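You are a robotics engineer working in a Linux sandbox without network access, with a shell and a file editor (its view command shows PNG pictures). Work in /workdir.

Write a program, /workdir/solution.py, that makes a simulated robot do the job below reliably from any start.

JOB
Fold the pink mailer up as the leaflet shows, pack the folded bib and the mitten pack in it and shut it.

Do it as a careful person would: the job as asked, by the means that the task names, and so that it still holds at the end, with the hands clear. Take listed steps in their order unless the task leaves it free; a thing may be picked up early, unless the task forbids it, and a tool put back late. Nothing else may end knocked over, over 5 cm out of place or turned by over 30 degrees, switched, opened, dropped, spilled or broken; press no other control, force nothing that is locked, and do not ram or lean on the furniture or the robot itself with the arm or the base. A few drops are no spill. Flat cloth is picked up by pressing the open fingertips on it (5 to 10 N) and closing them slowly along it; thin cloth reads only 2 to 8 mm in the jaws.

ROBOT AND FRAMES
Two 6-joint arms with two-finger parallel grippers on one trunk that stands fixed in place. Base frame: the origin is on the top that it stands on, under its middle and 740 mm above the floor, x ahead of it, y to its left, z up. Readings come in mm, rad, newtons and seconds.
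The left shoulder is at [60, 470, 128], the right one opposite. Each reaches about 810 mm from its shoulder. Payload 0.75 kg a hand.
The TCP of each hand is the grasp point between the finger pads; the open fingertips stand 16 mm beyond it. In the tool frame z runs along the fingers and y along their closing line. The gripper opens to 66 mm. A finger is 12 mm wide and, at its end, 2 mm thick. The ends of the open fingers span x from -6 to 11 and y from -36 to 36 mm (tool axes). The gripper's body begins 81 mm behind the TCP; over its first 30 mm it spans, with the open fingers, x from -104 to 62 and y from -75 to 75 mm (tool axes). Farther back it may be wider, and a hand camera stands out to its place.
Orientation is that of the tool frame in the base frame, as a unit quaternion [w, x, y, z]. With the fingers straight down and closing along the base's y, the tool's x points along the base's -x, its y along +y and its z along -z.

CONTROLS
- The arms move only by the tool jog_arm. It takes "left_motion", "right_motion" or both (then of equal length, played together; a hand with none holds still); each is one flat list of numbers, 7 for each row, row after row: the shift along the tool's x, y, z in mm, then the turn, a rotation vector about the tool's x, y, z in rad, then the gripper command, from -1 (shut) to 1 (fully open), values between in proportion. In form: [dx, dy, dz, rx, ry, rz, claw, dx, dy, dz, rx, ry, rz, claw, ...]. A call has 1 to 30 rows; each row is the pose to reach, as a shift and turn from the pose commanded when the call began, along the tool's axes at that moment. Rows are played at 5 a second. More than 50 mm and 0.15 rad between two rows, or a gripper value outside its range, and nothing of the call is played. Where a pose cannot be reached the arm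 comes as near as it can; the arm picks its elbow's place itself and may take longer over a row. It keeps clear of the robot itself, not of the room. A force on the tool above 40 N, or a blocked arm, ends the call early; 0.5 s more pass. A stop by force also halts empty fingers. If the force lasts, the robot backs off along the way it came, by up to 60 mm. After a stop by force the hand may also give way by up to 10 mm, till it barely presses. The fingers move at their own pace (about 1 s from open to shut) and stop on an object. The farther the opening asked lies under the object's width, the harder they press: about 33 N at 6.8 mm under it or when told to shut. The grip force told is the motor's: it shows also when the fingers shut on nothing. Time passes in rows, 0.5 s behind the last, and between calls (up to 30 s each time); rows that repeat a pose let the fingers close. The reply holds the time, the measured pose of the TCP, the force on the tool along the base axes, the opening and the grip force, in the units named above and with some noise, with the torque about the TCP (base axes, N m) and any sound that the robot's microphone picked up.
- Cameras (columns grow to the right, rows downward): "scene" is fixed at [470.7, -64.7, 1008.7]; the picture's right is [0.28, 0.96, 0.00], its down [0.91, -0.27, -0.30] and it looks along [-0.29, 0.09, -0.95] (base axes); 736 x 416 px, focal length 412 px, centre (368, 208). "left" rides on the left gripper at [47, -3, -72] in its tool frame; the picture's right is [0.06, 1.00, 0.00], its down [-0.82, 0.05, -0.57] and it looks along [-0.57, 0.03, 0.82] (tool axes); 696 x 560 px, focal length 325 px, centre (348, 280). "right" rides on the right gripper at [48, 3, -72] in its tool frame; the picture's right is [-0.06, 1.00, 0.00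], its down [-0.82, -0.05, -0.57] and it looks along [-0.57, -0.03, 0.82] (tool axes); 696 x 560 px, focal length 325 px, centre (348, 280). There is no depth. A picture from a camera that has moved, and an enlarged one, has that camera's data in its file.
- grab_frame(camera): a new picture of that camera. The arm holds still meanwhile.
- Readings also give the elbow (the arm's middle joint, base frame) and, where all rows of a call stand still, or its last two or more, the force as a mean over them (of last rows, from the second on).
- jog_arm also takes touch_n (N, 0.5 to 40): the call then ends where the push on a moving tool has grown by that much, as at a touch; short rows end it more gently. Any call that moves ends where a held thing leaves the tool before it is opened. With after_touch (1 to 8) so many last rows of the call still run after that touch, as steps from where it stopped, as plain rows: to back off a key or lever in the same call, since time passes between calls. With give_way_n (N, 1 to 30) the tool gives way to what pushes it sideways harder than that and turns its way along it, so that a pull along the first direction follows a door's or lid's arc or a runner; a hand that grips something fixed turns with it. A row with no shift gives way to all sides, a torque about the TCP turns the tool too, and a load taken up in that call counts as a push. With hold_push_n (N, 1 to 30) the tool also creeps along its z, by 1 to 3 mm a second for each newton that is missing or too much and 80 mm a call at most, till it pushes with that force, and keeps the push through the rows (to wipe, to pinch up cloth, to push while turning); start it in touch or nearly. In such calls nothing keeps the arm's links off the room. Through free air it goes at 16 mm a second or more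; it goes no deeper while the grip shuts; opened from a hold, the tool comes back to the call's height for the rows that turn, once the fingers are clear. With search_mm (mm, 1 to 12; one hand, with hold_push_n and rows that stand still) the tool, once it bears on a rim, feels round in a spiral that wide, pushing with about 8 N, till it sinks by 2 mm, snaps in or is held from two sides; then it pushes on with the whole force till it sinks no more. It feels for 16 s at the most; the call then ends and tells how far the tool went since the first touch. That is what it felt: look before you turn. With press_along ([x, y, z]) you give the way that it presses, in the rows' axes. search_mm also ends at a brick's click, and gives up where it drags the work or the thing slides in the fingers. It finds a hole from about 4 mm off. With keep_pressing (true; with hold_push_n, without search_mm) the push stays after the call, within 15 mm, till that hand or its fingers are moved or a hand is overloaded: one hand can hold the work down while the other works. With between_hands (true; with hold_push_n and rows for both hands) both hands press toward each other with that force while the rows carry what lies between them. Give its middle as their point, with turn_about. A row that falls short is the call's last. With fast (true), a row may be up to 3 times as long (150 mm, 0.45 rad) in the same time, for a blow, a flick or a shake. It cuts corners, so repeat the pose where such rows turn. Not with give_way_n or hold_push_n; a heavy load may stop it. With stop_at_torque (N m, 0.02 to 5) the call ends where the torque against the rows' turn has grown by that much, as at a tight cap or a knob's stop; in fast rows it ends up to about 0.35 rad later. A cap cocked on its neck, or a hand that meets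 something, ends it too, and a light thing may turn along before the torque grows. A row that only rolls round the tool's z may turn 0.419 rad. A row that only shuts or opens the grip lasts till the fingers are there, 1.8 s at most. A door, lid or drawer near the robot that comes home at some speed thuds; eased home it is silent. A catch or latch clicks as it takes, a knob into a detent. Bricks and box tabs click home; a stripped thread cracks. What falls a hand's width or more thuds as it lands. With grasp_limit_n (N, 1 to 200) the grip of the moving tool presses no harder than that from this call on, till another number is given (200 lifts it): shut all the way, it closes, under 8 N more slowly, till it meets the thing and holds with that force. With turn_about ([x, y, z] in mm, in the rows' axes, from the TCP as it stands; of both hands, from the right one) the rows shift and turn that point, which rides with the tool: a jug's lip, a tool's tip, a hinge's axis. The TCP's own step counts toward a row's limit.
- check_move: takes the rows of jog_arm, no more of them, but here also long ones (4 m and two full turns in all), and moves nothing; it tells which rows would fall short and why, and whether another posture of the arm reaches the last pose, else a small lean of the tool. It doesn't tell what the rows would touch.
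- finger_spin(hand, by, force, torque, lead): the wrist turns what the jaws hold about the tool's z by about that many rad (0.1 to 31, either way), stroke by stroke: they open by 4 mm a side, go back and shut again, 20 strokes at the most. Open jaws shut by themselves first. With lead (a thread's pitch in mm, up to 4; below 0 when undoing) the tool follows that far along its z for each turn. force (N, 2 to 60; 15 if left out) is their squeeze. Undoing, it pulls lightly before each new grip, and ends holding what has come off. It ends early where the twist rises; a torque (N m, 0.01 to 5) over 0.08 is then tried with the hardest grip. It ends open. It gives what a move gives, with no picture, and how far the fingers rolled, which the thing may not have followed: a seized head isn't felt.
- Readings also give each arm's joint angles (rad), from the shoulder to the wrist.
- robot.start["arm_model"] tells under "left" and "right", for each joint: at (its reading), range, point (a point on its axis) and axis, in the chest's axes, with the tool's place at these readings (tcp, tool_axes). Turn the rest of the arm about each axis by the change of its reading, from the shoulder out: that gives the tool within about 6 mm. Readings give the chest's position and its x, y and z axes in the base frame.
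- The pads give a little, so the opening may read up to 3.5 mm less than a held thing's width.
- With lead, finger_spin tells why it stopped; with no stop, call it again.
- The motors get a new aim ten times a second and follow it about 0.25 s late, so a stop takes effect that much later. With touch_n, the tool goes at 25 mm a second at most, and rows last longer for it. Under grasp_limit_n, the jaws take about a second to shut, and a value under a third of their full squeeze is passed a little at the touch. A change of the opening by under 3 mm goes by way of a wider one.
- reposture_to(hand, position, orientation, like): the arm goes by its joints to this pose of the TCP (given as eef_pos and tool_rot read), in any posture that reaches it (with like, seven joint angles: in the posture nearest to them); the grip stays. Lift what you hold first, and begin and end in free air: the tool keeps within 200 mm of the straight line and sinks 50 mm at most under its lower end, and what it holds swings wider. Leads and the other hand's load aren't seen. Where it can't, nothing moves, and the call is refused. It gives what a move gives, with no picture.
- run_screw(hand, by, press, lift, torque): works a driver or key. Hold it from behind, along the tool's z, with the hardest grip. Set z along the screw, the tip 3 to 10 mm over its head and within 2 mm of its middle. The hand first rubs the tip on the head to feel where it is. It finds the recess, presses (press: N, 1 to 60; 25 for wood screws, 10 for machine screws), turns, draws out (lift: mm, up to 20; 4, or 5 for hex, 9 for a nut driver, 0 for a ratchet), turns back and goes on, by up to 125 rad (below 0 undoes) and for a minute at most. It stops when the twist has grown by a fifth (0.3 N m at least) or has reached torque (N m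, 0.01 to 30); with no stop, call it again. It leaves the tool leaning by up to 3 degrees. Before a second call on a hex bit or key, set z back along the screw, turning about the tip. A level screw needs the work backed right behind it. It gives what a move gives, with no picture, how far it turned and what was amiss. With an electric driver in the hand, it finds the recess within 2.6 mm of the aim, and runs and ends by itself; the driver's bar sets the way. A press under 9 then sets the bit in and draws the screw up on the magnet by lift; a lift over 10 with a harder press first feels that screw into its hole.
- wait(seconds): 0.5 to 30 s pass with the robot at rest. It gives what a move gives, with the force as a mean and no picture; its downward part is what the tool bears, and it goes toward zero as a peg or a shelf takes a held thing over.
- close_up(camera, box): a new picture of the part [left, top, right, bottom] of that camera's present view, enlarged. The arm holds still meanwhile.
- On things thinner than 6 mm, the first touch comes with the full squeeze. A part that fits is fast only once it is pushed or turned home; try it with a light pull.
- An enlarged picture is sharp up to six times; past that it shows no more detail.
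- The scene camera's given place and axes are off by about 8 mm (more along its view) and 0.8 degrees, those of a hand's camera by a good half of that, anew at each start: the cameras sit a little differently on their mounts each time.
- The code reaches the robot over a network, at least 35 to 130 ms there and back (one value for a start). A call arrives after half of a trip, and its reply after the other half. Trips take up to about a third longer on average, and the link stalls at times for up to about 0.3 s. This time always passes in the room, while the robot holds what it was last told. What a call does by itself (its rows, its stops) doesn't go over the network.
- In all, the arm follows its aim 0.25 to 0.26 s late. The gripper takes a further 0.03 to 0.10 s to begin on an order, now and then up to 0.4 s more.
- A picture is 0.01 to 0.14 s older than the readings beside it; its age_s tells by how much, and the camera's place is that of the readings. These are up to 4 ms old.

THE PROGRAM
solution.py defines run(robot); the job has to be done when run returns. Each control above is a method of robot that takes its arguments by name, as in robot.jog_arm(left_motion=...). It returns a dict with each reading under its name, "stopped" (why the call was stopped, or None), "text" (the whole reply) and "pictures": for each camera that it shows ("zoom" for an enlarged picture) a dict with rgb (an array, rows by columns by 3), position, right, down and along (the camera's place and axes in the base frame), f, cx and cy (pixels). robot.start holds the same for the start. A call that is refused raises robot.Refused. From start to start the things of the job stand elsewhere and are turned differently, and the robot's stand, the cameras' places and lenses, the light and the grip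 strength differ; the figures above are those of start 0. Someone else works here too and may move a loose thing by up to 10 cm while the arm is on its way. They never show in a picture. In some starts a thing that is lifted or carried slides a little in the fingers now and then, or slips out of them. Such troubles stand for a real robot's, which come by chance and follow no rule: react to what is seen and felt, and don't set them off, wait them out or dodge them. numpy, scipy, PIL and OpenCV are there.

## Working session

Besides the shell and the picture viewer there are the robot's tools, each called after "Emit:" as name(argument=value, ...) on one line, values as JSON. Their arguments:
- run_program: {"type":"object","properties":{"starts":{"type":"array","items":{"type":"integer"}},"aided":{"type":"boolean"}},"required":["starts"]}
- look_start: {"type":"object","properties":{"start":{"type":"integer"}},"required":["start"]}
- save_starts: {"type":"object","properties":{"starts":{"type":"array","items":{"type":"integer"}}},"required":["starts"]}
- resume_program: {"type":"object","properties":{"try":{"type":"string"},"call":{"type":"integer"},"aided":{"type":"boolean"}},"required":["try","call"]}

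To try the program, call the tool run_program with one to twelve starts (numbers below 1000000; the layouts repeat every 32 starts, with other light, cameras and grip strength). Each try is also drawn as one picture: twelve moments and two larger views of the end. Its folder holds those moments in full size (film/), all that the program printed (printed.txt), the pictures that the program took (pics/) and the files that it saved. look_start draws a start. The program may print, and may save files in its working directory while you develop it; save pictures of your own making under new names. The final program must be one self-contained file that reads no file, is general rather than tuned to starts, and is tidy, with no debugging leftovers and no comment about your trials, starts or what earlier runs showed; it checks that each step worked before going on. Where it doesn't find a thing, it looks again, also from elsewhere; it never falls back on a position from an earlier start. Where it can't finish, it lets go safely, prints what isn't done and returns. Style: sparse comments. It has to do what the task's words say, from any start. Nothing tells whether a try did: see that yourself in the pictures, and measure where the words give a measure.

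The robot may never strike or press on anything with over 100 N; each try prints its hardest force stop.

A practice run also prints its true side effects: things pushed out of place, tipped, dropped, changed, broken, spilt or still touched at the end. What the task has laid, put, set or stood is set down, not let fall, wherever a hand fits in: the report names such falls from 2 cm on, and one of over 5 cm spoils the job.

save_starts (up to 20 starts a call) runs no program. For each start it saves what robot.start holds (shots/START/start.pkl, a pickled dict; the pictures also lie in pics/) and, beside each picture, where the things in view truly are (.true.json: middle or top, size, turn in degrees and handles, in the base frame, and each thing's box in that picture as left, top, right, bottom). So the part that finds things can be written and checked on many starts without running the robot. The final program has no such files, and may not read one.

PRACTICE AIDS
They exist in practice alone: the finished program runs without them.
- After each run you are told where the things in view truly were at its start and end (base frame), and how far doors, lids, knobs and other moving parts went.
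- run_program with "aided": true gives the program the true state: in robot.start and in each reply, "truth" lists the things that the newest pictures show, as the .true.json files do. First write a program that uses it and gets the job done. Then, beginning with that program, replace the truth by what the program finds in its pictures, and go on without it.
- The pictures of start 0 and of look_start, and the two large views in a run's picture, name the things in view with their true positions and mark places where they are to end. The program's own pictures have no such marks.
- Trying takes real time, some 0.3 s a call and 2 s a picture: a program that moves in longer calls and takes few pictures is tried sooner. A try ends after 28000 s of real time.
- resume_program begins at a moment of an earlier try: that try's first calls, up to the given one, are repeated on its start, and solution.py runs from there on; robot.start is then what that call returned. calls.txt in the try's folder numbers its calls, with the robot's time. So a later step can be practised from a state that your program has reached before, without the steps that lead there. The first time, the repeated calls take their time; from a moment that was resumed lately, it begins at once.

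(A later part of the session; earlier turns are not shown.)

```bash
cd /workdir; cat src/g_pack.py src/h_job.py dev/dbg.py dev/full.py dev/dry3.py
```

```text
# ---------------------------------------------------------------- the packs

def pack_colour(picture, camera, name):
    """Per pixel, about 1 for the pack's colour and 0 for wood; and where the view is free."""
    rgb = cv2.GaussianBlur(picture["rgb"].astype("f4"), (0, 0), 0.7) + 8
    a, b = np.log(rgb[..., 0] / rgb[..., 1]), np.log(rgb[..., 2] / rgb[..., 1])
    ground = on_plane(picture, camera, np.argwhere(np.ones_like(a))[:, ::-1], 0).reshape(rgb.shape)
    wood = (abs(ground[..., 0] - 150) < 150) & (abs(ground[..., 1]) < 520) & (b < -0.12) & (a > 0.05)
    a0, b0, light = [np.median(v[wood]) for v in (a, b, rgb.max(2))] if wood.sum() > 500 else (0.24, -0.34, 120)
    colour = (a0 + b0 - a - b) / 0.75 if name == "bib" else (b - a) / 0.7 + 0.15 * (a0 - b0) / 0.7
    return np.clip(colour / (a0 - b0), 0, 1).astype("f4"), (rgb.max(2) > 0.5 * light) | (colour > 0.5 * (a0 - b0))


def find_pack(picture, camera, name, near=(160, 0), reach=600, floor=0):
    """Pose of a pack that lies flat, or None."""
    colour, free = pack_colour(picture, camera, name)
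    length, width, height = PACKS[name] / 2
    offsets = np.arange(-reach - 70, reach + 70, 3.0)
    grid = np.dstack(np.meshgrid(near[0] + offsets, near[1] + offsets, floor + 1.6 * height, indexing="ij"))
    uv = pixels(picture, apply(inv(camera), grid))
    seen = (uv > 0).all(2) & (uv < colour.shape[::-1]).all(2) & (abs(grid[..., 0] - 160) < 360)
    plan = (sample((colour - 0.4) * free, uv) * seen).astype("f4")
    best = (-np.inf,)
    for yaw in range(0, 180, 6):
        u, v = abs(np.mgrid[-23:24, -23:24].transpose(1, 2, 0) * 3 @ rot(Z, yaw)[:2, :2]).transpose(2, 0, 1)
        ends, ring = (u > 17) & (u < length) & (v < width), (u < length + 12) & (v < width + 12)
        template = (ends / ends.sum() - (ring & ~ends) / (ring & ~ends).sum()).astype("f4")
        _, value, _, (j, i) = cv2.minMaxLoc(cv2.matchTemplate(plan, template, cv2.TM_CCORR))
        best = max(best, (value, *grid[i + 23, j + 23, :2], yaw))

    def masked(x, margin=0):
        canvas = np.zeros(colour.shape, "u1")
        for end in (1, -1):
            block = [(u * end, v, floor + w) for u in (0.34 * length - margin, length + margin)
                     for v in (-width - margin, width + margin) for w in (0, 2 * height)]
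            corners = pixels(picture, apply(inv(camera) @ flat(*x), block)) - 0.5
            cv2.fillConvexPoly(canvas, cv2.convexHull(np.round(corners * 8).astype("i4")), 1, shift=3)
        return (canvas > 0) & free

    if best[0] < 0.35 or not masked(best[1:], -4).any():
        return None
    level = np.median(colour[masked(best[1:], -4)])
    x, _ = climb(lambda x: (np.minimum(colour[masked(x)], level) - 0.55 * level).sum(), best[1:], np.diag((3, 3, 4)), 5)
    return pose(p=(0, 0, floor)) @ flat(*x)


def search(job, name):
    """Look for a pack on the table, moving the arms out of the way till it shows."""
    first = HANDS[int(job.packs[name][1, 3] < 0 if name in job.packs else name == "bib")]
    job.packs.pop(name, None)
    for hand in (first, HANDS[first == "left"]):
        for x, y, roll in ((290, 400, 0), (330, 520, 180), (300, 330, 180), (220, 180, 0)):
            travel(job, hand, pose(DOWN @ rot(Z, roll * 0.85 * SIDE[hand]), (x, y * SIDE[hand], 230)), 66)
            for camera in ("scene", hand):
                pack = find_pack(*job.view(camera), name)
                if pack is not None:
                    job.packs[name] = pack
                    return
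        park(job, hand)
    raise Failed(f"the {name} was not found")


def choose_grasp(rig, hand, pack, shifts):
    """Pose of the hand in the pack's axes, clear of the robot and as plain as that allows; or None."""
    outward, options = unit(np.r_[pack[:2, 3] - rig[hand].points[0][:2], 0]), []
    for shift in shifts:
        for lean in (0, 15, -15, 25, -25):
            for turn in (0, 180):
                grasp = pose(rot(Z, turn) @ rot(Y, lean) @ DOWN, (shift, 0, 6.5 + abs(lean) / 14))
                gap = min(fixture_gap(hand_points(pack @ grasp @ back(up), 66)) for up in (0, 80))
                if gap > 6:
                    options.append((min(gap, 14) - abs(lean) / 10 - abs(shift) / 7 - (pack @ grasp)[:3, 0] @ outward, grasp))
    for _, grasp in sorted(options, key=lambda option: -option[0]):
        nearer = pose(p=-7 * outward) @ pack @ grasp
        if rig.allows(hand, nearer @ back(85), nearer @ back(40), nearer):
            return grasp


def draw_out(job, hand, name):
    """Slide a pack that lies too near the robot to be gripped, with the shut fingertips on its top."""
    arm, pack = job.rig[hand], job.packs[name]
    outward = unit(np.r_[pack[:2, 3] - arm.points[0][:2], 0])
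    way = 60 * unit(outward + X)
    for x in sorted(range(-30, 31, 15), key=abs):
        for turn in (0, 40, -40):
            R = leaning(yaw_of(frame(Z, -outward)) + turn, 25)
            T = pose(R, apply(pack, (x, 0, PACKS[name][2])) + 6 * outward)
            above, end = pose(p=60 * Z) @ T, pose(p=way) @ T
            if fixture_gap(hand_points(T, 0)) > 3 and job.rig.allows(hand, above, pose(p=-4 * outward) @ T, end):
                travel(job, hand, above, 0, [T, end])
                job.rig.move(45, **{hand: [T, Step(T, -5 * Z), Step(end, -5 * Z), end, pose(p=50 * Z) @ end]})
                job.packs[name] = pose(p=way) @ pack; note(job.rig, "drawn", hand)
                return
    raise Failed(f"the {name} is out of reach")


def fetch(job, name, shifts=(0,)):
    """Grip a pack, looking at it again on the way down; gives the hand and its pose in the pack's axes."""
    rig = job.rig
    for _ in range(9):
        if name not in job.packs:
            search(job, name)
        pack = job.packs[name]
        hand = HANDS[int(pack[1, 3] < 0)]
        park(job, HANDS[hand == "left"])
        grasp = choose_grasp(rig, hand, pack, shifts)
        if grasp is None:
            draw_out(job, hand, name)
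            continue
        travel(job, hand, pack @ grasp @ back(80), 66, [pack @ grasp])
        for up in (30, 0):
            seen = find_pack(*job.view(hand), name, pack[:2, 3], 130, pack[2, 3])
            note(rig, "seen " + name, hand, np.zeros(1) if seen is None else np.r_[seen[:2, 3], yaw_of(seen)])
            if seen is None:
                del job.packs[name]
                break
            job.packs[name] = seen = seen @ flat(0, 0, 180 * (seen[:, 0] @ pack[:, 0] < 0))
            if np.greater(apart(seen, pack), (14, 0.25)).any():
                break
            rig.move(70, **{hand: [seen @ grasp @ back(up)]})
        else:
            rig.grip(hand, 0); note(rig, "gripped", hand)
            if holds(rig[hand], name):
                del job.packs[name]
                return hand, grasp
            rig.grip(hand, 66)
        rig.move(90, **{hand: [pack @ grasp @ back(80)]})
    raise Failed(f"the {name} could not be gripped")


def holds(arm, name):
    return -5 < arm.opening - PACKS[name][1] < 3


def skim(arm, start, goal):
    """Poses of a hand just over the table, round its arm's foot."""
    foot = np.r_[arm.points[0][:2], 0]
    ends = [complex(*(T[:2, 3] - foot[:2])) for T in (start, goal)]
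    rolls = [arm.solve(start)[0][5], arm.posture(goal)[5]]
    turn = np.angle(ends[1] / ends[0]) + rolls[1] - rolls[0]
    turn += np.angle(np.exp(1j * (np.angle(complex(*goal[:2, 1]) / complex(*start[:2, 1])) - turn)))
    way = []
    for t in np.linspace(0, 1, 13):
        radius = max(abs(ends[0]) * (1 - t) + abs(ends[1]) * t, 178 * (0 < t < 1))
        spot = radius * np.exp(1j * (np.angle(ends[0]) + t * np.angle(ends[1] / ends[0])))
        R = expm(Z * turn * t) @ blend(start, pose(expm(-Z * turn)) @ goal, t)[:3, :3]
        way.append(pose(R, foot + (spot.real, spot.imag, start[2, 3] * (1 - t) + goal[2, 3] * t + 10)))
    return way


def carry(job, name, hand, speed, way):
    if not job.rig.move(speed, **{hand: way}) or not holds(job.rig[hand], name):
        raise Failed(f"the {name} slipped or met something")


def set_aside(job, name):
    """Put a pack where the folding leaves it alone."""
    hand, grasp = fetch(job, name, (0, 25, -25))
    arm = job.rig[hand]
    spot = flat(230, 452 * arm.side, 0) @ flat(0, 0, 180 * (grasp[0, 0] > 0))
    carry(job, name, hand, 90, skim(arm, arm.target, spot @ grasp) + [spot @ grasp]); note(job.rig, "aside", hand)
    job.rig.grip(hand, 66)
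    job.rig.move(90, **{hand: [spot @ grasp @ back(70)]})
    job.packs[name] = spot


def in_tray(job, name, pack):
    length, width, _ = PACKS[name] / 2
    return (abs(apply(inv(job.base) @ pack, [(u, v, 0) for u in (length, -length) for v in (width, -width)])) < (50, 75, 99)).all()


def put_in(job, name):
    """Lay a pack into the tray, on what is there; the hand leans forward to keep off the open lid."""
    hand, grasp = fetch(job, name)
    arm, side = job.rig[hand], SIDE[hand]
    turn, floor = flat(0, 0, 90 * side * np.sign(grasp[0, 0])), 2.4 + sum(PACKS[other][2] for other in job.packed)
    spot = np.mean([(-10, 0), *job.packed.values()], axis=0)

    def at(x, y, z, lean=9):
        return job.base @ pose(rot(Y, lean), (x, y, z)) @ turn @ grasp

    low, now = at(*spot, floor + 6), (inv(job.base) @ arm.target)[:3, 3]
    if abs(now[1]) > 150:
        carry(job, name, hand, 110, skim(arm, arm.target, at(25, 175 * side, 0, 0)))
    over = at(15, 165 * side, 78) if abs(now[1]) > 150 else pose(p=(84 - now[2]) * Z) @ arm.target
    carry(job, name, hand, 90, [over, at(8, spot[1], 78)])
    carry(job, name, hand, 60, [low])
    job.rig.grip(hand, PACKS[name][1] + 6); note(job.rig, "laid", hand)
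    job.rig.move(60, **{hand: [low @ back(25)]})
    job.rig.move(90, **{hand: [Step(at(10, 0, 95), grip=1)]})
    check_packed(job, name, hand)


def check_packed(job, name, camera):
    floor = 2.4 + sum(PACKS[other][2] for other in job.packed)
    pack = find_pack(*job.view(camera), name, job.base[:2, 3], 50, floor); note(job.rig, "in tray", None, [0] if pack is None else np.r_[(inv(job.base) @ pack)[:2, 3], yaw_of(inv(job.base) @ pack)])
    if pack is not None and in_tray(job, name, pack):
        job.packed[name] = (inv(job.base) @ pack)[:2, 3]


# ---------------------------------------------------------------- the job

class Job:
    """What is known of the room: the mailer's pose and crease angles, and where the packs are."""

    def __init__(self, robot):
        self.robot, self.rig = robot, Rig(robot)
        self.base, self.angles = np.eye(4), defaultdict(float)
        self.packs, self.packed, self.cleared = {}, {}, set()
        self.scene, self.scene_fix, self.surveyed = robot.start["pictures"]["scene"], np.eye(4), False

    def view(self, camera, box=None):
        """A new picture and the true pose of its camera."""
        picture = self.rig.picture(camera, box)
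        if camera == "scene":
            return picture, self.scene_fix @ camera_pose(picture)
        arm = self.rig[camera]
        return picture, arm.correction(arm.q) @ camera_pose(picture) @ arm.mount

    def close_view(self, margin=30):
        P = apply(inv(self.scene_fix @ camera_pose(self.scene)), card_points(self))
        uv, border = pixels(self.scene, P), margin * self.scene["f"] / P[:, 2].mean()
        return self.view("scene", np.clip([uv.min(0) - border, uv.max(0) + border], 0, self.scene["rgb"].shape[1::-1]).ravel())


def survey(job):
    """Find the blank, and use it to calibrate the arms and the cameras."""
    job.rig.swing({hand: parked(job.rig[hand]) for hand in HANDS})
    job.base, _ = find_blank(*job.view("scene"))
    picture, camera = job.close_view()
    before = fit_blank(picture, inv(camera) @ job.base)[0]
    job.base = calibrate(job.rig, job.base)
    after, _, share = fit_blank(job.close_view()[0], before); note(job.rig, "scene", None, [share * 10, *apart(before, after)])
    if share < 0.4 or np.greater(apart(before, after), (4, 0.02)).any():
        raise Failed("the blank was not seen well")
    job.scene_fix, job.surveyed = job.base @ inv(after) @ inv(camera_pose(picture)), True


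def clear_table(job):
    for name in PACKS:
        if name not in job.packs:
            search(job, name)
    for name in PACKS:
        if name not in job.cleared:
            set_aside(job, name)
            job.cleared.add(name)


def first_corner(job):
    """The front ear that lies well back from the table's edge, and in its hand's reach."""
    yaw = yaw_of(job.base)
    for hand in HANDS[::1 if yaw + np.clip(job.base[1, 3] / 4, -10, 10) > 0 else -1]:
        c, stand = Corner(job, hand), flat(205, 0, -10 * SIDE[hand])
        first, *then = ear_way(c, stand)
        with suppress(Failed):
            job.rig[hand].posture(first, then)
            return c, stand
    raise Failed("no front ear is in reach")


def fold_front(job):
    c, stand = first_corner(job)
    if job.angles["front"] < STANDING:
        c.hold(leaning(90, 15, -90), 78, -30, 20)
        if look(job) > 6:
            raise Failed("the mailer has moved")
        pry(c, 78, 135, 50, 38)
        job.angles[c.hand + " front ear"] = 18
        look(job)
        pinch_ear(c, stand)
        c.let_go()
        park(job, c.other)
    else:
        pinch_standing_ear(c, stand)
    roll_wall(c, stand)


def fold_back(job):
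    hand = HANDS[int(yaw_of(job.base) > 0)]
    front, c, stand = Corner(job, hand), Corner(job, hand, -1), flat(222, 48 * SIDE[hand], -46 * SIDE[hand])
    front.clamp(stand, CLAMP @ flat(0, 0, 180))
    look(job)
    if job.angles["back"] < STANDING:
        seat = front.seat
        pinch_ear(c, stand, [front.step(crease_x(-280, 6) @ seat), front.step(seat), front.step(seat, CLAMP_PUSH)])
    else:
        pinch_standing_ear(c, stand)
    front.unclamp()
    park(job, c.other)
    roll_wall(c, stand)


def open_ears(job, hand):
    return [end for end, name in ENDS.items() if job.angles[f"{hand} {name} ear"] < 75]


def fold_ears(job):
    hand = next(hand for hand in HANDS[::1 if yaw_of(job.base) > 0 else -1] if open_ears(job, hand))
    c, folded = Corner(job, hand), []
    c.clamp(flat(215, 0, -6 * SIDE[hand]))
    for end in open_ears(job, hand):
        look(job, *folded)
        fold_ear(Corner(job, hand, end))
        folded.append(f"{hand} {ENDS[end]} ear")
    c.unclamp()


def side_stands(job, hand):
    outer, top, inner = (job.angles[name] for name in PARTS[hand + " side"][0])
    return outer > 78 and top + inner > 150


def fold_side(job, hand):
    c = Corner(job, hand)
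    c.clamp(flat(215, 0, -6 * SIDE[hand]))
    look(job)
    if job.angles[hand + " outer"] < 25 and job.angles[hand + " top"] < 30:
        raise_side(c)
        look(job, hand + " side")
        if job.angles[hand + " outer"] < 20:
            raise Failed("the side wall stayed down")
    first = not side_stands(job, c.other)
    roll_side(c, first)
    seat_side(c)
    c.unclamp()
    if not first:
        park(job, hand)
        seat_side(Corner(job, c.other))


def pack_up(job, name):
    if name not in job.packs:
        check_packed(job, name, "scene")
    if name not in job.packed:
        put_in(job, name)


def fold_lid_parts(job, hand):
    front, c = Corner(job, hand), Corner(job, hand, -1)
    front.clamp(flat(230, -20 * SIDE[hand], -6 * SIDE[hand]), MID_CLAMP)
    look(job)
    if job.angles["flap"] < 42:
        crease_flap(c)
        look(job, "flap")
    if job.angles[hand + " wing"] < 80:
        fold_wing(c)
    front.unclamp()


def shut(job):
    c = Corner(job, "right")
    try:
        shut_lid(c)
    finally:
        withdraw(job)
        look(job, "lid")
        c.go(pose(leaning(-80, 55), (-30, 190, 150)), 66)
        look(job, "lid", hand=c.hand)


def withdraw(job):
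    """Set down what is held, let go, draw the hands back and park them."""
    rig = job.rig
    for hand, arm in rig.arms.items():
        for _ in range(12):
            if arm.grip > -1 or arm.opening < 40 or arm.target[2, 3] < 9 or apart(arm.tip, arm.target)[0] > 5:
                break
            rig.move(50, **{hand: [pose(p=-min(10, arm.target[2, 3] - 7) * Z) @ arm.target]})
    near = cKDTree(things_points(job))
    for hand in sorted(HANDS, key=lambda hand: rig[hand].push.any()):
        arm = rig[hand]
        if arm.push.any() or near.query(hand_points(arm.tip, arm.opening))[0].min() < 8 or arm.grip == -1 and arm.opening > 1:
            rig.move(60, **{hand: [arm.tip]})
            rig.grip(hand, min(66, max(arm.opening + 12, 30)), grasp_limit_n=200)
            with suppress(Failed):
                rig.move(70, **{hand: [arm.target @ back(40), pose(p=10 * Z) @ arm.target @ back(70)]}); note(rig, "withdrawn", hand)
    park(job, *HANDS)


def steps(job):
    """In order: what is to be done, whether it is, how it is done, the parts to look at afterwards and the tries allowed."""
    a, ears = job.angles, [name for name in PARTS if name.endswith("ear")]
    sides = [hand + " side" for hand in HANDS]
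    yield "find the mailer", job.surveyed, survey, [], 3
    yield "move the packs aside", len(job.cleared) == len(PACKS), clear_table, [], 6
    yield "raise the front wall", a["front"] > 70, fold_front, ["front"], 6
    yield "raise the back wall", a["back"] > 70, fold_back, ["back"], 5
    yield "fold in the ears", not any(open_ears(job, hand) for hand in HANDS), fold_ears, ears, 7
    for i, hand in enumerate(HANDS):
        yield f"lock the {hand} side", side_stands(job, hand), partial(fold_side, hand=hand), sides[:i + 1], 5
    for name in PACKS:
        yield f"pack the {name}", name in job.packed, partial(pack_up, name=name), [], 5
    for hand in HANDS:
        done = a["flap"] > 42 and a[hand + " wing"] > 80 or a["lid"] > 45
        yield f"crease the flap and the {hand} wing", done, partial(fold_lid_parts, hand=hand), ["flap", hand + " wing"], 4
    yield "shut the lid", a["lid"] + a["back"] > 173 and a["flap"] > 78, shut, [], 5


def work(job):
    tries = defaultdict(int)
    while to_do := [step for step in steps(job) if not step[1]]:
        name, _, action, parts, allowed = to_do[0]
        tries[name] += 1; begun(job, name, tries[name])
        if tries[name] > allowed:
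            return
        try:
            action(job)
        except (Failed, job.robot.Refused) as trouble:
            print(f"{name}: {trouble}")
        withdraw(job)
        if job.surveyed and action is not shut:
            look(job, *parts)


def main(job):
    try:
        work(job)
    except (Failed, job.robot.Refused) as trouble:
        print(trouble)
        with suppress(Failed, job.robot.Refused):
            withdraw(job)
    undone = [name for name, done, *_ in steps(job) if not done]
    print("Not done: " + ", ".join(undone) if undone else "The mailer is packed and shut.")


# ---- development helpers
import pickle, os, collections
np.set_printoptions(precision=1, suppress=True, linewidth=200)
TRUTH = {}
SEEN = set()
def short(n): return n.replace('pink mailer ', '').replace('right ', 'R').replace('left ', 'L').replace(' wall', '').replace('wall ', '').replace(' ', '_')
class Spy:
    def __init__(s, robot): s._r = robot; s.start = robot.start; s.Refused = robot.Refused; s.calls = 0; s.note(robot.start)
    def note(s, r):
        if 'truth' in r:
            SEEN.clear()
            for t in r['truth']: TRUTH[short(t['name'])] = t; SEEN.add(short(t['name']))
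        if r.get('stopped'): print('   STOP', r['stopped'][:150])
        extra = [l[:160] for l in r['text'].split('\n') if l and 'left_eef_pos' in r and not l.startswith(('clock', 'left_', 'right_', 'chest', 'left joints', 'right joints', 'stop'))]
        if extra: print('   TXT', extra)
        return r
    def __getattr__(s, n):
        def f(**k): s.calls += 1; return s.note(getattr(s._r, n)(**k))
        return f
def true_box():
    m = TRUTH['pink_mailer']; return flat(*m['centre'][:2], m['yaw'] - 90)
def angles():
    m = TRUTH.get('pink_mailer')
    if not m: return ''
    return ' '.join(f"{n[:3]}:{fm(TRUTH[n]['centre'],0)},{TRUTH[n]['yaw']:.0f},t{TRUTH[n]['tilt']}" for n in ('folded_bib','mitten_pack') if n in TRUTH) + ' ' + f"B{m['centre'][0]:.0f},{m['centre'][1]:.0f},{m['centre'][2]:.0f} {m['yaw']-90:.0f}° " + (f"t{m['tilt']} " if m['tilt'] else '') + ' '.join(f"{n}={t['now']:.0f}" for n, t in sorted(TRUTH.items()) if abs(t.get('now', 0)) > 0.4)
def fm(v,n=1): return ','.join(f'{x:.{n}f}' for x in np.round(v,n)+0)
def show(rig, tag, box, *hands):
    o = f"#{rig.robot.calls} {tag}"
    for h in hands:
        a = rig[h]; T = inv(box) @ a.tip; G = inv(box) @ a.target
        o += f" |{h[0]} {fm(G[:3,3],0)} e {fm(T[:3,3]-G[:3,3])} F {fm(box[:3,:3].T@a.force,0)}" + (f" w{a.opening:.1f}" if 0.5<a.opening<65 else '')
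    print(o, '|', angles())
def save(rig, name, **more):
    pickle.dump(dict(more, arms=rig.arms if False else {h: {k: v for k, v in vars(a).items()} for h, a in rig.arms.items()}), open(name + '.pkl', 'wb'))
    print('saved', name, 'at call', rig.robot.calls)
def restore(robot, blob):
    d = pickle.loads(blob); rig = Rig.__new__(Rig); rig.robot = robot; rig.reply = robot.start; rig.arms = {}; rig.clicks = 0
    for h, v in d['arms'].items():
        a = Arm.__new__(Arm); vars(a).update(v); rig.arms[h] = a
        q = a.q; a.read(robot.start)
        off = apart(a.tip_at(q), a.tip)[0]; print('  restore', h, round(off,1))
        if off > 6:
            a.grip = -1 if a.opening < 8 else grip_for(a.opening); a.rebase()
    return rig, d
import atexit
LOG = []
_play = Rig.play
def _logged(s, tracks, *a, **k):
    r = _play(s, tracks, *a, **k)
    LOG.append(dict(call=s.robot.calls, moved=list(tracks), reply={k: v for k, v in s.reply.items() if k not in ('pictures', 'text')},
                    **{h: dict(q=x.q, aim=x.aim, command=x.command, heading=x.heading.copy(), n=len(tracks.get(h, [])), last=[t[0] for t in tracks.get(h, [])[-3:]]) for h, x in s.arms.items()}))
    return r
Rig.play = _logged
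def dump_log(): pickle.dump(LOG, open('log.pkl', 'wb'))
JOB = [None]
def note(rig, tag, hand=None, more=None):
    box = JOB[0].base if JOB[0] else np.eye(4)
    o = f"#{rig.robot.calls} {tag}"
    if hand:
        a = rig[hand]; T = inv(box) @ a.tip; G = inv(box) @ a.target
        o += f" {hand[0]} {fm(G[:3,3],0)} e {fm(T[:3,3]-G[:3,3],0)} P {fm(box[:3,:3].T@a.push,0)} F{np.linalg.norm(rig['left'].force):.0f}/{np.linalg.norm(rig['right'].force):.0f}" + (f" w{a.opening:.0f}" if 0.5<a.opening<65 else '')
    if more is not None and tag != 'follow': o += ' ' + fm(more)
    now = angles().split(); print(o, '|', ' '.join(w for w in now if w not in PREV)); PREV[:] = now
PREV = []
def resume(robot):
    quiet()
    robot = Spy(robot); rig, d = restore(robot, BLOB if isinstance(BLOB, bytes) else BLOB[min(BLOB, key=lambda t: abs(t - robot.start['clock']))]); job = Job.__new__(Job); JOB[0] = job
    job.robot, job.rig, job.base, job.bias = robot, rig, d['blank'], d.get('bias'); job.angles = defaultdict(float, d.get('angles', {}))
    job.packs, job.scene, job.scene_fix, job.lead = {}, None, np.eye(4), 'left'; vars(job).update(d.get('more', {})); return job
def quiet():
    import sys
    if not DRY[0] and os.getcwd() != '/tmp': sys.stdout = open('log.txt', 'w', buffering=1)
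def begin(robot):
    quiet()
    job = JOB[0] = Job(Spy(robot)); job.bias = None; return job
def relook(job):
    if 'centre' not in TRUTH.get('pink_mailer', {}): return
    if job.bias is None: job.bias = job.base @ inv(true_box())
    e = inv(job.bias @ true_box()) @ job.base
    if np.linalg.norm(e[:2,3]) > 3 or abs(yaw_of(e)) > 2: print('  relook off', fm(e[:2,3]), round(yaw_of(e),1))
    job.base = job.bias @ true_box()
    for k, v in true_angles().items(): job.angles[k] = v
def tname(k): return {'flap': 'tuck_flap'}.get(k, k.replace('left ', 'R').replace('right ', 'L').replace('wing', 'lid_wing').replace(' ', '_'))
def true_angles(): return {k: TRUTH[tname(k)]['now'] for k in panels(collections.defaultdict(float)) if tname(k) in TRUTH and k != 'base'}
def keep(job, name):
    more = {k: v for k, v in vars(job).items() if k not in ('robot', 'rig', 'base', 'bias', 'angles')}
    if more['scene']: more['scene'] = dict(more['scene'], rgb=np.zeros(more['scene']['rgb'].shape[:2] + (0,), 'u1'))
    save(job.rig, name, blank=job.base, bias=job.bias, angles=dict(job.angles), more=more)
ASSUME = {}
TOUCH = set()
def EV(k,d): return float(os.environ.get(k,d))

DRY = [False]
AB = {n: ''.join(w[0] for w in n.split()) if ' ' in n else n for n in CREASES}
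_fit = fit_mailer; FITS = []
def fit_mailer(*a):
    r = _fit(*a); FITS.append((a, r)); return r
def looked(job, before, expected, doubts, agreement):
    x = FITS[-1][1][0]; o = f"#{job.robot.calls} look x{len(FITS)} {fm(x[:3],0)} ag{agreement:.2f} " + ' '.join(f"{AB[n]}={job.angles[n]:.0f}" for p in doubts for n in PARTS[p][0])
    t = None
    if 'centre' in TRUTH.get('pink_mailer', {}):
        if job.bias is None: job.bias = job.base @ inv(true_box())
        T = job.bias @ true_box(); A = true_angles(); t = np.r_[T[:2, 3], yaw_of(T), [A.get(k, 0) for k in CREASES]]; e = x - t
        if np.hypot(*e[:2]) > 2.5 or abs(e[2]) > 1.5: o += ' ERR ' + fm(e[:3]) + ('' if 'pink_mailer' in SEEN else ' stale')
        o += ''.join(f' !{AB[n]}{x[i+3]:.0f}/{t[i+3]:.0f}' for i, n in enumerate(CREASES) if abs(e[i+3]) > (7 if n in ('front', 'back', 'lid') else 15) and tname(n) in SEEN)
    pickle.dump(dict(fits=FITS, true=t, seen=set(SEEN)), open(f'see{job.robot.calls:03d}.pkl', 'wb')); FITS.clear()
    now = angles().split(); print(o, '|', ' '.join(w for w in now if w not in PREV)); PREV[:] = now
def begun(job, name, n):
    print(f"== {name} ({n}) call {job.robot.calls} t={job.rig.reply['clock']:.0f}")
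    if not DRY[0]:
        import io, contextlib
        with contextlib.redirect_stdout(io.StringIO()): keep(job, f'state{job.robot.calls:03d}')
def run(robot):
    main(begin(robot))
# dry run of the whole job after the survey for given layouts
import sys,os,pickle
src=open('/workdir/dev/dry.py').read(); exec(src[:src.index("f=Fake()")]); os.chdir('/tmp'); g['DRY'][0]=True; LAY=pickle.load(open('/workdir/dev/layouts.pkl','rb')); g['TRUTH'].clear()
_r=Fake.reply; HELD=[2.4]
def reply(s):
    r=_r(s)
    for h in s.arms:
        if s.g[h]==-1: r[h+'_grip_width']=HELD[0] if s.arms[h].nominal(s.q[h])[2,3]<250 and HELD[0] else 0
    return r
Fake.reply=reply; g['Job'].view=lambda s,*a:(None,None); g['look']=lambda *a,**k:0
def begun(job,name,n):
    HELD[0]=50 if 'pack' in name else 0 if 'shut' in name else 2.4; WARN.append(f'{name} {n}'); 
    if os.environ.get('HOOK'): exec(os.environ['HOOK'])
g['begun']=begun
for n in eval(sys.argv[1]):
    f=Fake(); o=io.StringIO(); WARN.clear(); l=LAY[n]
    try:
        with contextlib.redirect_stdout(o):
            job=g['resume'](f); job.angles.clear(); job.base=g['flat'](*l['box']); flat=g['flat']; job.packs={}; job.packed={}; job.cleared=set(); job.surveyed=True
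            where={'bib':flat(*l.get('folded bib',(150,-300,20))),'mitten pack':flat(*l.get('mitten pack',(150,300,20)))}
            job.rig.swing({h:g['parked'](job.rig[h]) for h in g['HANDS']}); WARN.clear()
            g['find_pack']=lambda p,c,name,near=0,reach=0,*a:job.base@flat(-10,0,90) if reach==50 else job.packs.get(name,where[name])
            g['main'](job)
        print('==',n,'ok',round(f.t),'s')
    except Exception: print('==',n,traceback.format_exc()[-700:])
    print('\n'.join([x[:110] for x in o.getvalue().split('\n') if x and ('TIGHT' in x or 'withdr' in x or x[0] not in '# ')]+[w[:150] for w in WARN if (w[0]!='#' and os.environ.get('V')) or w[0]=='#' and any(k in w for k in os.environ.get('K','swing,limit,j5,hand/,pole,table').split(','))]))
```

```bash
cd /workdir; cat src/c_vision.py src/d_calib.py; cat dev/dry.py; cat dev/load.py dev/v2.py dev/v3.py dev/lg.sh dev/ed.py dev/lk.py
```

```text
# ---------------------------------------------------------------- pictures

CARD = 3.0
# Half of the blank's outline; x runs from the lid to the front wall, y across.
OUTLINE = [
    [(106.3, 0), (107.5, 5.4), (112, 9.4), (117.2, 11), (117.2, 85), (115, 86.5), (113.5, 110), (99.2, 135),
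     (61.6, 135), (57.7, 131)],
    [(55.5, 138), (55.5, 152)], [(51.2, 153), (48.3, 219.7), (39.2, 219.7)], [(17.4, 219.7), (0, 219.7)],
    [(0, 219.7), (-17.4, 219.7)], [(-39.2, 219.7), (-48.3, 219.7), (-51.2, 153)], [(-55.5, 152), (-55.5, 138)],
    [(-57.7, 131), (-61.6, 135), (-99.3, 135), (-113.6, 110.5), (-115.2, 86.5)],
    [(-121.6, 86), (-125, 95), (-131, 104), (-140.4, 113.8), (-151, 122.6), (-164.8, 131.5), (-197, 131.7),
     (-216.3, 78.5)],
    [(-223.3, 73), (-257, 72.8), (-266, 71), (-274, 66), (-278, 59.5), (-279.7, 52), (-279.7, 0)]]
SLOTS = [[(x + 11.3 * s, 82.2 - 2.3 * s), (x - 11.3 * s, 82.2 - 2.3 * s)] for x in (-28.4, 28.4) for s in (1, -1)]
FINGER_CORNERS = vec((7.7, -33.6, 17.5), (-2.6, -33.6, 17.3), (7.7, 33.6, 17.5), (-2.6, 33.6, 17.3))


def edge_samples(lines, step=4.0):
    """Points along both halves of the given lines, with their outward normals."""
    points, normals = [], []
    for line in lines:
        for a, b in zip(vec(*line), vec(*line[1:])):
            length = np.linalg.norm(b - a)
            count = int(length / step) if length > 5 else 0
            for side in (1, -1):
                for k in range(count):
                    x, y = a + (b - a) * (k + 0.5) / count
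                    points.append((x, y * side, CARD))
                    normals.append(((b - a)[1] / length, -(b - a)[0] / length * side, 0))
    return vec(*points), vec(*normals)


BLANK_EDGES = edge_samples(OUTLINE + SLOTS)


def camera_pose(picture):
    return pose(orthonormal(np.c_[picture["right"], picture["down"], picture["along"]]), picture["position"])


def pixels(picture, P):
    """Pixels of points given in the camera's axes."""
    return P[..., :2] / np.maximum(P[..., 2:], 1) * picture["f"] + (picture["cx"], picture["cy"])


def on_plane(picture, camera, uv, height):
    uv = np.asarray(uv, float)
    rays = np.c_[(uv - (picture["cx"], picture["cy"])) / picture["f"], np.ones(len(uv))] @ camera[:3, :3].T
    return camera[:3, 3] + rays * ((height - camera[2, 3]) / np.minimum(rays[:, 2], -0.05))[:, None]


def sample(image, uv):
    return cv2.remap(image, (uv[..., 0] - 0.5).astype("f4"), (uv[..., 1] - 0.5).astype("f4"), cv2.INTER_LINEAR,
                     borderMode=cv2.BORDER_REPLICATE)


def magenta(rgb):
    r, g, b = np.moveaxis(rgb.astype("f4"), 2, 0)
    return r + b - 2 * g


def pink_mask(rgb):
    smooth = cv2.GaussianBlur(rgb, (0, 0), 1.0)
    share = magenta(smooth) / (smooth.sum(2) + 40.0)
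    return share > max(0.06, 0.5 * np.percentile(share, 99.5))


def find_blank(picture, camera):
    """Rough pose of the flat blank, by trying all turns of its shape on the pink area."""
    scale, half = 4.0, 200
    grid = (np.dstack(np.meshgrid(*[np.arange(-half, half)] * 2, indexing="ij")) * scale)
    ground = np.dstack([grid, np.full(grid.shape[:2], CARD)])
    uv = pixels(picture, apply(inv(camera), ground))
    pink = sample(pink_mask(picture["rgb"]).astype("f4"), uv)
    bright = sample(picture["rgb"].max(2).astype("f4"), uv)
    seen = (uv > 0).all(2) & (uv < picture["rgb"].shape[1::-1]).all(2) & (bright > 0.4 * np.median(bright[pink > 0.5]))
    score = ((2 * pink - 1) * seen).astype("f4")
    half_outline = vec(*[p for line in OUTLINE for p in line])
    shape = np.r_[half_outline, half_outline[::-1] * (1, -1)]
    best = (-np.inf,)
    for yaw in range(-180, 180, 3):
        template = np.zeros((151, 151), "f4")
        corners = shape @ rot(Z, yaw)[:2, :2].T / scale + 75
        cv2.fillPoly(template, [np.round(corners[:, ::-1]).astype("i4")], 1.0)
        _, value, _, (j, i) = cv2.minMaxLoc(cv2.matchTemplate(score, template, cv2.TM_CCORR))
        best = max(best, (value / template.sum(), (i + 75 - half) * scale, (j + 75 - half) * scale, yaw))
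    return flat(*best[1:]), best[0]


def fit_blank(picture, guess, reaches=(40, 30, 22, 15, 10, 7, 5, 4, 3, 3), edges=BLANK_EDGES):
    """Pose of the flat blank in the camera's axes, the middle of what was seen, and the share of edges found."""
    colour, bright = magenta(picture["rgb"]), picture["rgb"].max(2).astype("f4")
    level, dark, T = np.percentile(colour, 97), 0.33 * np.percentile(bright, 90), guess
    for reach in reaches:
        P, N = apply(T, edges[0]), edges[1] @ T[:3, :3].T
        uv = pixels(picture, P)
        inside = (P[:, 2] > 30) & (uv > 4).all(1) & (uv < vec(*colour.shape[::-1]) - 4).all(1)
        if inside.sum() < 30:
            return guess, guess[:3, 3], 0.0
        P, N, uv = P[inside], N[inside], uv[inside]
        n = (pixels(picture, P + 0.1 * np.cross(T[:3, 2], N)) - uv)[:, ::-1] * (1, -1)
        n *= (np.sign(((pixels(picture, P + 0.1 * N) - uv) * n).sum(1)) / np.linalg.norm(n, axis=1))[:, None]
        steps = np.arange(-reach - 1, reach + 1.01, 0.5)
        profile = sample(cv2.GaussianBlur(colour, (0, 0), max(0.8, reach / 12)), uv[:, None] + steps[:, None] * n[:, None])
        fall, steps = profile[:, :-2] - profile[:, 2:], steps[1:-1]
        k = np.clip((fall * np.exp(-0.5 * (steps / reach) ** 2)).argmax(1), 1, len(steps) - 2)
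        a, b, c = (fall[np.arange(len(k)), k + d] for d in (-1, 0, 1))
        shift = steps[k] + 0.25 * np.clip((a - c) / np.minimum(a - 2 * b + c, -1e-6), -2, 2)
        beyond = sample(bright, (uv + (shift + 9)[:, None] * n)[:, None])[:, 0]
        good = (b > 0.1 * level / max(1, reach / 10)) & (beyond > dark)
        if good.sum() < 30:
            return guess, guess[:3, 3], 0.0
        P, n, shift = P[good], n[good], shift[good]
        pull = np.c_[n, -(n * P[:, :2]).sum(1) / P[:, 2]] * picture["f"] / P[:, 2:]
        middle, x = P.mean(0), np.zeros(6)
        J = np.c_[pull, np.cross(P - middle, pull)]
        for _ in range(6):
            rest = shift - J @ x
            spread = max(0.35, 1.5 * np.median(abs(rest)))
            w = 1 / (1 + (rest / spread / 1.5) ** 2) ** 2 / spread ** 2
            x = np.linalg.solve(J.T @ (J * w[:, None]) + np.diag([0.01] * 3 + [300] * 3), J.T @ (w * shift))
        T = pose(expm(x[3:]), middle + x[:3]) @ pose(p=-middle) @ T
    return T, middle, (abs(shift - J @ x) < 1).sum() / inside.sum()


def find_finger_corners(pictures):
    """The two inner corners of each open fingertip, in pixels."""
    stack = np.sort([cv2.GaussianBlur(p["rgb"][..., 0].astype("f4"), (0, 0), 0.7) for p in pictures], axis=0)
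    light = stack[-max(1, len(pictures) // 3):].mean(0)
    width = light.shape[1]
    dark = light < 0.5 * (np.median(light[150:280, 300:400]) + np.percentile(light[280:420], 10))
    labels = cv2.connectedComponents(cv2.morphologyEx(dark.astype("u1"), cv2.MORPH_OPEN, np.ones((3, 3))))[1]

    def edge(a, b, outward):
        shares, steps = np.linspace(0, 1, 14), np.arange(-7, 7.01, 0.25)
        for _ in range(2):
            n = unit(b - a)[::-1] * (1, -1)
            n *= np.sign(n @ outward)
            rise = np.diff(sample(light, (a + shares[:, None] * (b - a))[:, None] + steps[:, None] * n), axis=1)
            rise = np.maximum(rise - 0.5 * rise.max(1, keepdims=True), 1e-9)
            slope, level = np.polyfit(shares, rise @ (steps[1:] - 0.125) / rise.sum(1), 1)
            a, b = a + level * n, b + (level + slope) * n
        return np.cross([*a, 1], [*b, 1])

    corners = []
    for side, columns in ((-1, slice(120, width // 2)), (1, slice(width // 2, width - 120))):
        part = np.zeros_like(labels)
        part[130:340, columns] = labels[130:340, columns]
        points = np.argwhere(part == np.bincount(part[part > 0]).argmax())[:, ::-1] + 0.5
        a = points[(points @ (0.6 * side, 0.8)).argmin()]
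        near = points[np.linalg.norm(points - a, axis=1) < 60]
        b = near[(near @ (0.99 * side, 0.13)).argmin()]
        end = edge(a + 0.2 * (b - a), a + 0.8 * (b - a), (-side, 0))
        for flank in (edge(a + (12 * side, 2), a + (45 * side, 11), (0, -1)),
                      edge(b + (3 * side, 7), b + (18 * side, 42), (-side, 0))):
            crossing = np.cross(end, flank)
            corners.append(crossing[:2] / crossing[2])
    return vec(*corners)


# ---------------------------------------------------------------- calibration

DOWN = frame(-Z, -X)
CAMERA = vec(47, 0, -72) - TIP
ERROR_SPREAD = vec(4, 4, 5, 0.8, 0.8, 2, 1.5, 1.5, 4, 2, 3, 6, 6, 6, 0.5, 0.5, 0.5)


def leaning(azimuth, lean, roll=0):
    """Fingers leaning from the vertical toward an azimuth; at roll 0 the camera rides on the upper side."""
    return rot(Z, azimuth) @ rot(Y, -lean) @ frame(-Z, X) @ rot(Z, roll)


def parked(arm):
    return arm.solve(pose(DOWN, (290, 400 * arm.side, 230)), arm.zero)[0]


def viewpoints(arm, blank, count):
    """Reachable views of the blank whose joint angles differ as much as they can."""
    rng, found = np.random.default_rng(0), []
    for _ in range(600):
        R = leaning(arm.side * rng.uniform(-165, -15), rng.uniform(0, 55), rng.uniform(-180, 180))
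        sight = R @ unit((-0.45, 0, 0.9))
        spot = apply(blank, (rng.uniform(-20, 30), arm.side * rng.uniform(-10, 70), 0))
        tip = spot - sight * rng.uniform(190, 290) - R @ CAMERA
        if sight[2] > -0.65 or tip[2] < 70 or min(np.hypot(*(tip - k * R[:, 2])[:2]) for k in (0, 110, 220)) < 170:
            continue
        q, miss = arm.solve(pose(R, tip), parked(arm))
        if miss < 1 and abs(q[3]) < 1.2 and 0.45 < q[2] and 0.45 < q[4] < 2.1 and abs(q[5]) < 2.8:
            found.append(q)
        if len(found) == 50:
            break
    if len(found) < count:
        raise Failed("the mailer lies out of the hands' sight")
    found, weight = vec(*found), vec(3, 2, 1.5, 2, 2, 0.6)
    chosen = [found[np.linalg.norm((found - found.mean(0)) * weight, axis=1).argmin()]]
    while len(chosen) < count:
        gaps = np.linalg.norm((found[:, None] - chosen) * weight, axis=2).min(1)
        chosen.append(found[gaps.argmax()])
    return sorted(chosen, key=lambda q: q[5])


def solve_errors(rig, views, corners, blank):
    """Errors of both arms and the blank's pose, from views of the blank and of the fingertips."""
    def residuals(x):
        out = [x[:34] / np.tile(ERROR_SPREAD, 2) * 0.35]
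        sheet = blank @ flat(*x[34:])
        for i, hand in enumerate(HANDS):
            arm = rig[hand]
            arm.set_errors(x[17 * i:17 * i + 17])
            for view in views[hand]:
                camera = arm.correction(view["q"]) @ camera_pose(view["picture"]) @ arm.mount
                error = inv(view["blank"] @ inv(sheet) @ camera)
                out += [apply(error, view["middle"]) - view["middle"], np.degrees(logm(error[:3, :3])) * 4]
            if hand in corners:
                seat, picture, seen = corners[hand]
                out.append(1.5 * (pixels(picture, apply(inv(seat @ arm.mount), FINGER_CORNERS)) - seen).ravel())
        return np.concatenate(out)

    fit = least_squares(residuals, np.r_[rig["left"].errors, rig["right"].errors, 0, 0, 0], max_nfev=8)
    return blank @ flat(*fit.x[34:]), np.sqrt(np.mean(residuals(fit.x)[34:] ** 2))


def calibrate(rig, blank, count=8):
    views, corners = {hand: [] for hand in HANDS}, {}
    for hand in HANDS:
        arm, offset = rig[hand], np.eye(4)
        for q in viewpoints(arm, blank, count):
            rig.swing({hand: q})
            picture = rig.picture(hand)
            camera = arm.correction(arm.q) @ camera_pose(picture) @ arm.mount
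            rough, _ = find_blank(picture, camera)
            fits = [fit_blank(picture, inv(camera) @ guess) for guess in (offset @ blank, rough)]
            seen, middle, share = max(fits, key=lambda fit: fit[2])
            if share > 0.5:
                views[hand].append(dict(q=arm.q, picture=picture, blank=seen, middle=middle,
                                        seat=inv(arm.reading) @ camera_pose(picture)))
                offset = camera @ seen @ inv(blank)
        rig.swing({hand: parked(arm)})
        seats = np.mean([view["seat"] for view in views[hand]], axis=0)
        corners[hand] = (pose(orthonormal(seats[:3, :3]), seats[:3, 3]), picture,
                         find_finger_corners([view["picture"] for view in views[hand]]))
    blank, rest = solve_errors(rig, views, corners, blank)
    note(rig, "calibrated", None, [len(v) for v in views.values()] + [rest * 10])
    return blank
# kinematic dry run of solution.py (needs a BLOB state)
import os,runpy,sys,io,contextlib,numpy as np,pickle,traceback
G=runpy.run_path('/workdir/solution.py'); g=G['run'].__globals__
class Refused(Exception): pass
class Fake:
    Refused=Refused
    def __init__(s):
        d=pickle.loads(G['BLOB']); s.cmd={h:v['command'].copy() for h,v in d['arms'].items()}; s.t=0
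        s.arms={}
        for h,v in d['arms'].items():
            a=G['Arm'].__new__(G['Arm']); vars(a).update(v); s.arms[h]=a
        s.q={h:a.q for h,a in s.arms.items()}; s.g={h:a.grip for h,a in s.arms.items()}; s.start=s.reply(); s.n=0
    def reply(s):
        r={'stopped':None,'text':'','clock':s.t,'pictures':{k:None for k in('left','right','scene','zoom')}}
        for h,a in s.arms.items():
            s.q[h]=a.inverse(s.cmd[h],s.q[h])[0]; T=a.nominal(s.q[h]+a.lag[:,0]*a.gravity(s.q[h])); x,y,z,w=G['Rotation'].from_matrix(T[:3,:3]).as_quat()
            r.update({h+'_eef_pos':T[:3,3],h+'_tool_rot':[w,x,y,z],h+'_joint angles':np.insert(s.q[h],2,0),h+'_grip_width':33*(1+s.g[h]),h+'_wrist_force':[0,0,0]})
        return r
    def jog_arm(s,**k):
        s.n+=1
        for h in s.cmd:
            mm=k.get(h+"_motion")
            if mm is None: continue
            m=np.array(mm).reshape(-1,7); prev=np.eye(4); f=3 if k.get('fast') else 1
            for r in m:
                T=G['pose'](G['expm'](r[3:6]),r[:3]); dd,aa=G['apart'](prev,T); prev=T
                if dd>50*f or aa>.15*f: raise Refused(f'row too long {dd} {aa}')
                s.q[h]=s.arms[h].inverse(s.cmd[h]@T,s.q[h])[0]
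            s.cmd[h]=s.cmd[h]@T; s.g[h]=m[-1,6]
        s.t+=len(m)*.2+.6
        return s.reply()
    def reposture_to(s,hand,position,orientation,like=None):
        w,x,y,z=orientation; s.cmd[hand]=G['pose'](G['Rotation'].from_quat([x,y,z,w]).as_matrix(),position); s.t+=1; s.q[hand]=np.delete(like,2) if like else s.q[hand]; return s.reply()
    def check_move(s,**k): return {'text':''}
    def wait(s,seconds): s.t+=seconds; return s.reply()
    def grab_frame(s,camera): return s.reply()
    def close_up(s,**k): return s.reply()
import collections; g['TRUTH'].update({k:{'now':20.0} for k in 'front back lid tuck_flap Rfront_ear Lfront_ear Rback_ear Lback_ear Router Rtop Rinner Louter Ltop Linner Rlid_wing Llid_wing'.split()})
GEO=dict(g); exec(open('/workdir/dev/geo.py').read(),GEO); WARN=[]
_p=g['Rig'].play
def audit(s,tracks,*a,**k):
    import inspect; swing=inspect.stack()[1].function=='swing'; worst={}; n=max(map(len,tracks.values()))
    box=g['JOB'][0].base if g['JOB'][0] else np.eye(4); A={g['tname'](k):v for k,v in g['JOB'][0].angles.items()} if g['JOB'][0] else {}
    for i in sorted(set(list(range(0,n,2))+[n-1])):
        P={h:(s[h].tip_at(tracks[h][min(i,len(tracks[h])-1)][0]),33*(1+tracks[h][min(i,len(tracks[h])-1)][2])) if h in tracks else (s[h].target,33*(1+s[h].grip)) for h in s.arms}
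        for h in tracks:
            o=[x for x in P if x!=h][0]; c=GEO['clear'](*P[h],A,box,GEO['cloud'](*P[o]),skip=())
            for kk,v in c.items():
                if (swing or kk[1][0]!='f' or kk[0] in('pole','hand','lid','Rlid_wing','Llid_wing','tuck_flap')) and not (not swing and kk[0] in g['TOUCH']): worst[kk]=min(v,worst.get(kk,99))
    b=GEO['brief'](worst,int(os.environ.get('LIM',4)))
    j5=[np.degrees(t[0][3:5]) for h in tracks for t in tracks[h]]
    if not swing and min(abs(j[1]) for j in j5)<18: b+=f' j5={min(abs(j[1]) for j in j5):.0f}'
    Q=np.degrees([t[0] for h in tracks for t in tracks[h]]); m=np.minimum(Q-np.degrees(s['left'].limits[:,0]),np.degrees(s['left'].limits[:,1])-Q).min(0)
    if m.min()<6: b+=f' limit j{m.argmin()+1} {m.min():.0f}'
    if b: WARN.append(f"#{s.robot.calls+1} {'swing' if swing else 'move'} {list(tracks)} {b}")
    return _p(s,tracks,*a,**k)
g['Rig'].play=audit
f=Fake(); o=io.StringIO(); import os; os.chdir('/tmp')
try:
    with contextlib.redirect_stdout(o): G['run'](f)
    print('dry ok',f.n,'moves',round(f.t),'s')
except Exception: print(o.getvalue()[-400:]); print(traceback.format_exc()[-700:])
if len(sys.argv)>1: print(o.getvalue())
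print('\n'.join(WARN))
import glob,pickle,sys,time
sys.path.insert(0,'/workdir/dev')
exec(''.join(open(f).read() for f in sorted(glob.glob('/workdir/src/[a-y]_*.py'))))
from lk import sheet
np.set_printoptions(precision=2,suppress=True,linewidth=200)
def note(*a): pass
exec(open('/workdir/dev/load.py').read())
from multiprocessing import Pool
cv2.setNumThreads(1)
def truth_x(d): return np.r_[d['base'][:2,3],yaw_of(d['base']),[d['angles'].get(k,0) for k in CREASES]]
def guess_x(d): return np.r_[d['before'][:2,3],yaw_of(d['before']),[d['guess'].get(k,0) for k in CREASES]]
def one(f):
    d=pickle.load(open(f,'rb'))
    if not d.get('fresh',True) or 'scene' not in d['views']: return None
    if 'hands' in d and sum(np.hypot(*(T[:2,3]-d['base'][:2,3]))<135 and T[2,2]<-.6 for T,w in d['hands'].values())>1: return None
    p,cam=d['views']['scene']; t=time.time(); g=guess_x(d); r=fit_mailer(p,cam,g)
    if np.hypot(*(r[0]-g)[:2])>8 or abs(r[0][2]-g[2])>4: r=fit_mailer(p,cam,np.r_[r[0][:3],g[3:]])
    return f,r[0],truth_x(d),guess_x(d),r[1:],time.time()-t
AB=[''.join(w[0] for w in n.split()) if ' ' in n else n for n in STATE]
if __name__=='__main__':
    fs=[f for a in sys.argv[1:] for f in sorted(glob.glob(f'/workdir/runs/{a}/look*.pkl'))]
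    R=[r for r in Pool(2).map(one,fs,1) if r]; pickle.dump(R,open('/tmp/v2.pkl','wb'))
    for f,x,t,g,q,dt in R:
        e=x-t; bad=[f'{AB[i]}:{x[i]:.0f}/{t[i]:.0f}' for i in range(3,len(x)) if abs(e[i])>(5 if STATE[i] in('back','lid','front') else 12)]
        if bad or np.hypot(*e[:2])>2.5 or abs(e[2])>1.5: print(f[14:-4].replace('start','').replace('/look',' '),np.round(e[:3],1),'g',np.round((g-t)[:3]),' '.join(bad),np.round(q))
    E=vec(*[r[1]-r[2] for r in R]); print(len(R),'rms',np.sqrt((E[:,:3]**2).mean(0)),'mean',E[:,:3].mean(0),'t',np.mean([r[-1] for r in R]))
exec(open('/workdir/dev/load.py').read())
R={r[0]:r for r in pickle.load(open('/tmp/v2.pkl','rb'))}
def overlay(e,x,rgb):
    c=e.draw(x); im=cv2.resize(rgb,c.shape[::-1],interpolation=cv2.INTER_AREA).copy()
    b=cv2.morphologyEx((c>0).astype('u1'),cv2.MORPH_GRADIENT,np.ones((2,2)))>0
    im[b]=(0,255,255); im[c==2]=(0,255,0); return im
ims=[]
for a in sys.argv[1:]:
    r,s,n=a.split('_'); f=f'/workdir/runs/{r}_start{s}/look{n}.pkl'; d=pickle.load(open(f,'rb')); p,cam=d['views']['scene']; _,x,t,g,*_=R[f]
    e=Evidence(p,cam,(*g[:2],30),1.0); ys,xs=np.nonzero(e.draw(t)+e.draw(x)); cut=(slice(max(ys.min()-12,0),ys.max()+12),slice(max(xs.min()-12,0),xs.max()+12))
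    ims+=[(f'{a} fit {e.score(x):.1f}',overlay(e,x,p['rgb'])[cut]),(f'true {e.score(t):.1f}',overlay(e,t,p['rgb'])[cut])]
sheet(ims,4,370)
#!/bin/bash
# lg.sh run [from] [to]
sed -n "/${2:-^}/,/${3:-ZZZZ}/p" /workdir/runs/$1/log.txt | sed -E 's/(fol|mit):[^ ]* ?//g' | cut -c1-170 | grep -v "relook\|clamped\|look | $"
import re
def sub(path, a, b, n=1):
    path='/workdir/'+path; s=open(path).read(); assert s.count(a)>=1, (path,a); open(path,'w').write(s.replace(a,b) if n==0 else s.replace(a,b,n))
def subfn(path, name, new):
    path='/workdir/'+path; s=open(path).read(); i=s.index('def '+name+'('); j=re.search(r'\n\n\n|\n*\Z', s[i:]).start()+i
    open(path,'w').write(s[:i]+new.strip('\n')+s[j:])
import pickle,glob,sys,numpy as np
from PIL import Image,ImageDraw
def sheet(ims,cols,w=420,out='/tmp/a.png'):
    ims=[(n,Image.fromarray(i) if isinstance(i,np.ndarray) else i) for n,i in ims]
    ims=[(n,i.resize((int(i.width*min(w/i.width,.8*w/i.height)),int(i.height*min(w/i.width,.8*w/i.height))),Image.LANCZOS)) for n,i in ims]
    rows=[ims[k:k+cols] for k in range(0,len(ims),cols)]; H=[max(i.height for _,i in r) for r in rows]
    W=Image.new('RGB',(w*cols,sum(H))); d=ImageDraw.Draw(W); y=0
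    for r,h in zip(rows,H):
        for j,(n,i) in enumerate(r): W.paste(i,(j*w,y)); d.text((j*w+3,y+2),n,fill=(255,255,0))
        y+=h
    W.save(out)
if __name__=='__main__':
    fs=sorted(glob.glob(f'/workdir/runs/{sys.argv[1]}/look*.pkl'))[eval(sys.argv[2]) if len(sys.argv)>2 else slice(None)]
    sheet([(f[-11:-4],pickle.load(open(f,'rb'))['views']['scene'][0]['rgb']) for f in fs],4,360)
```

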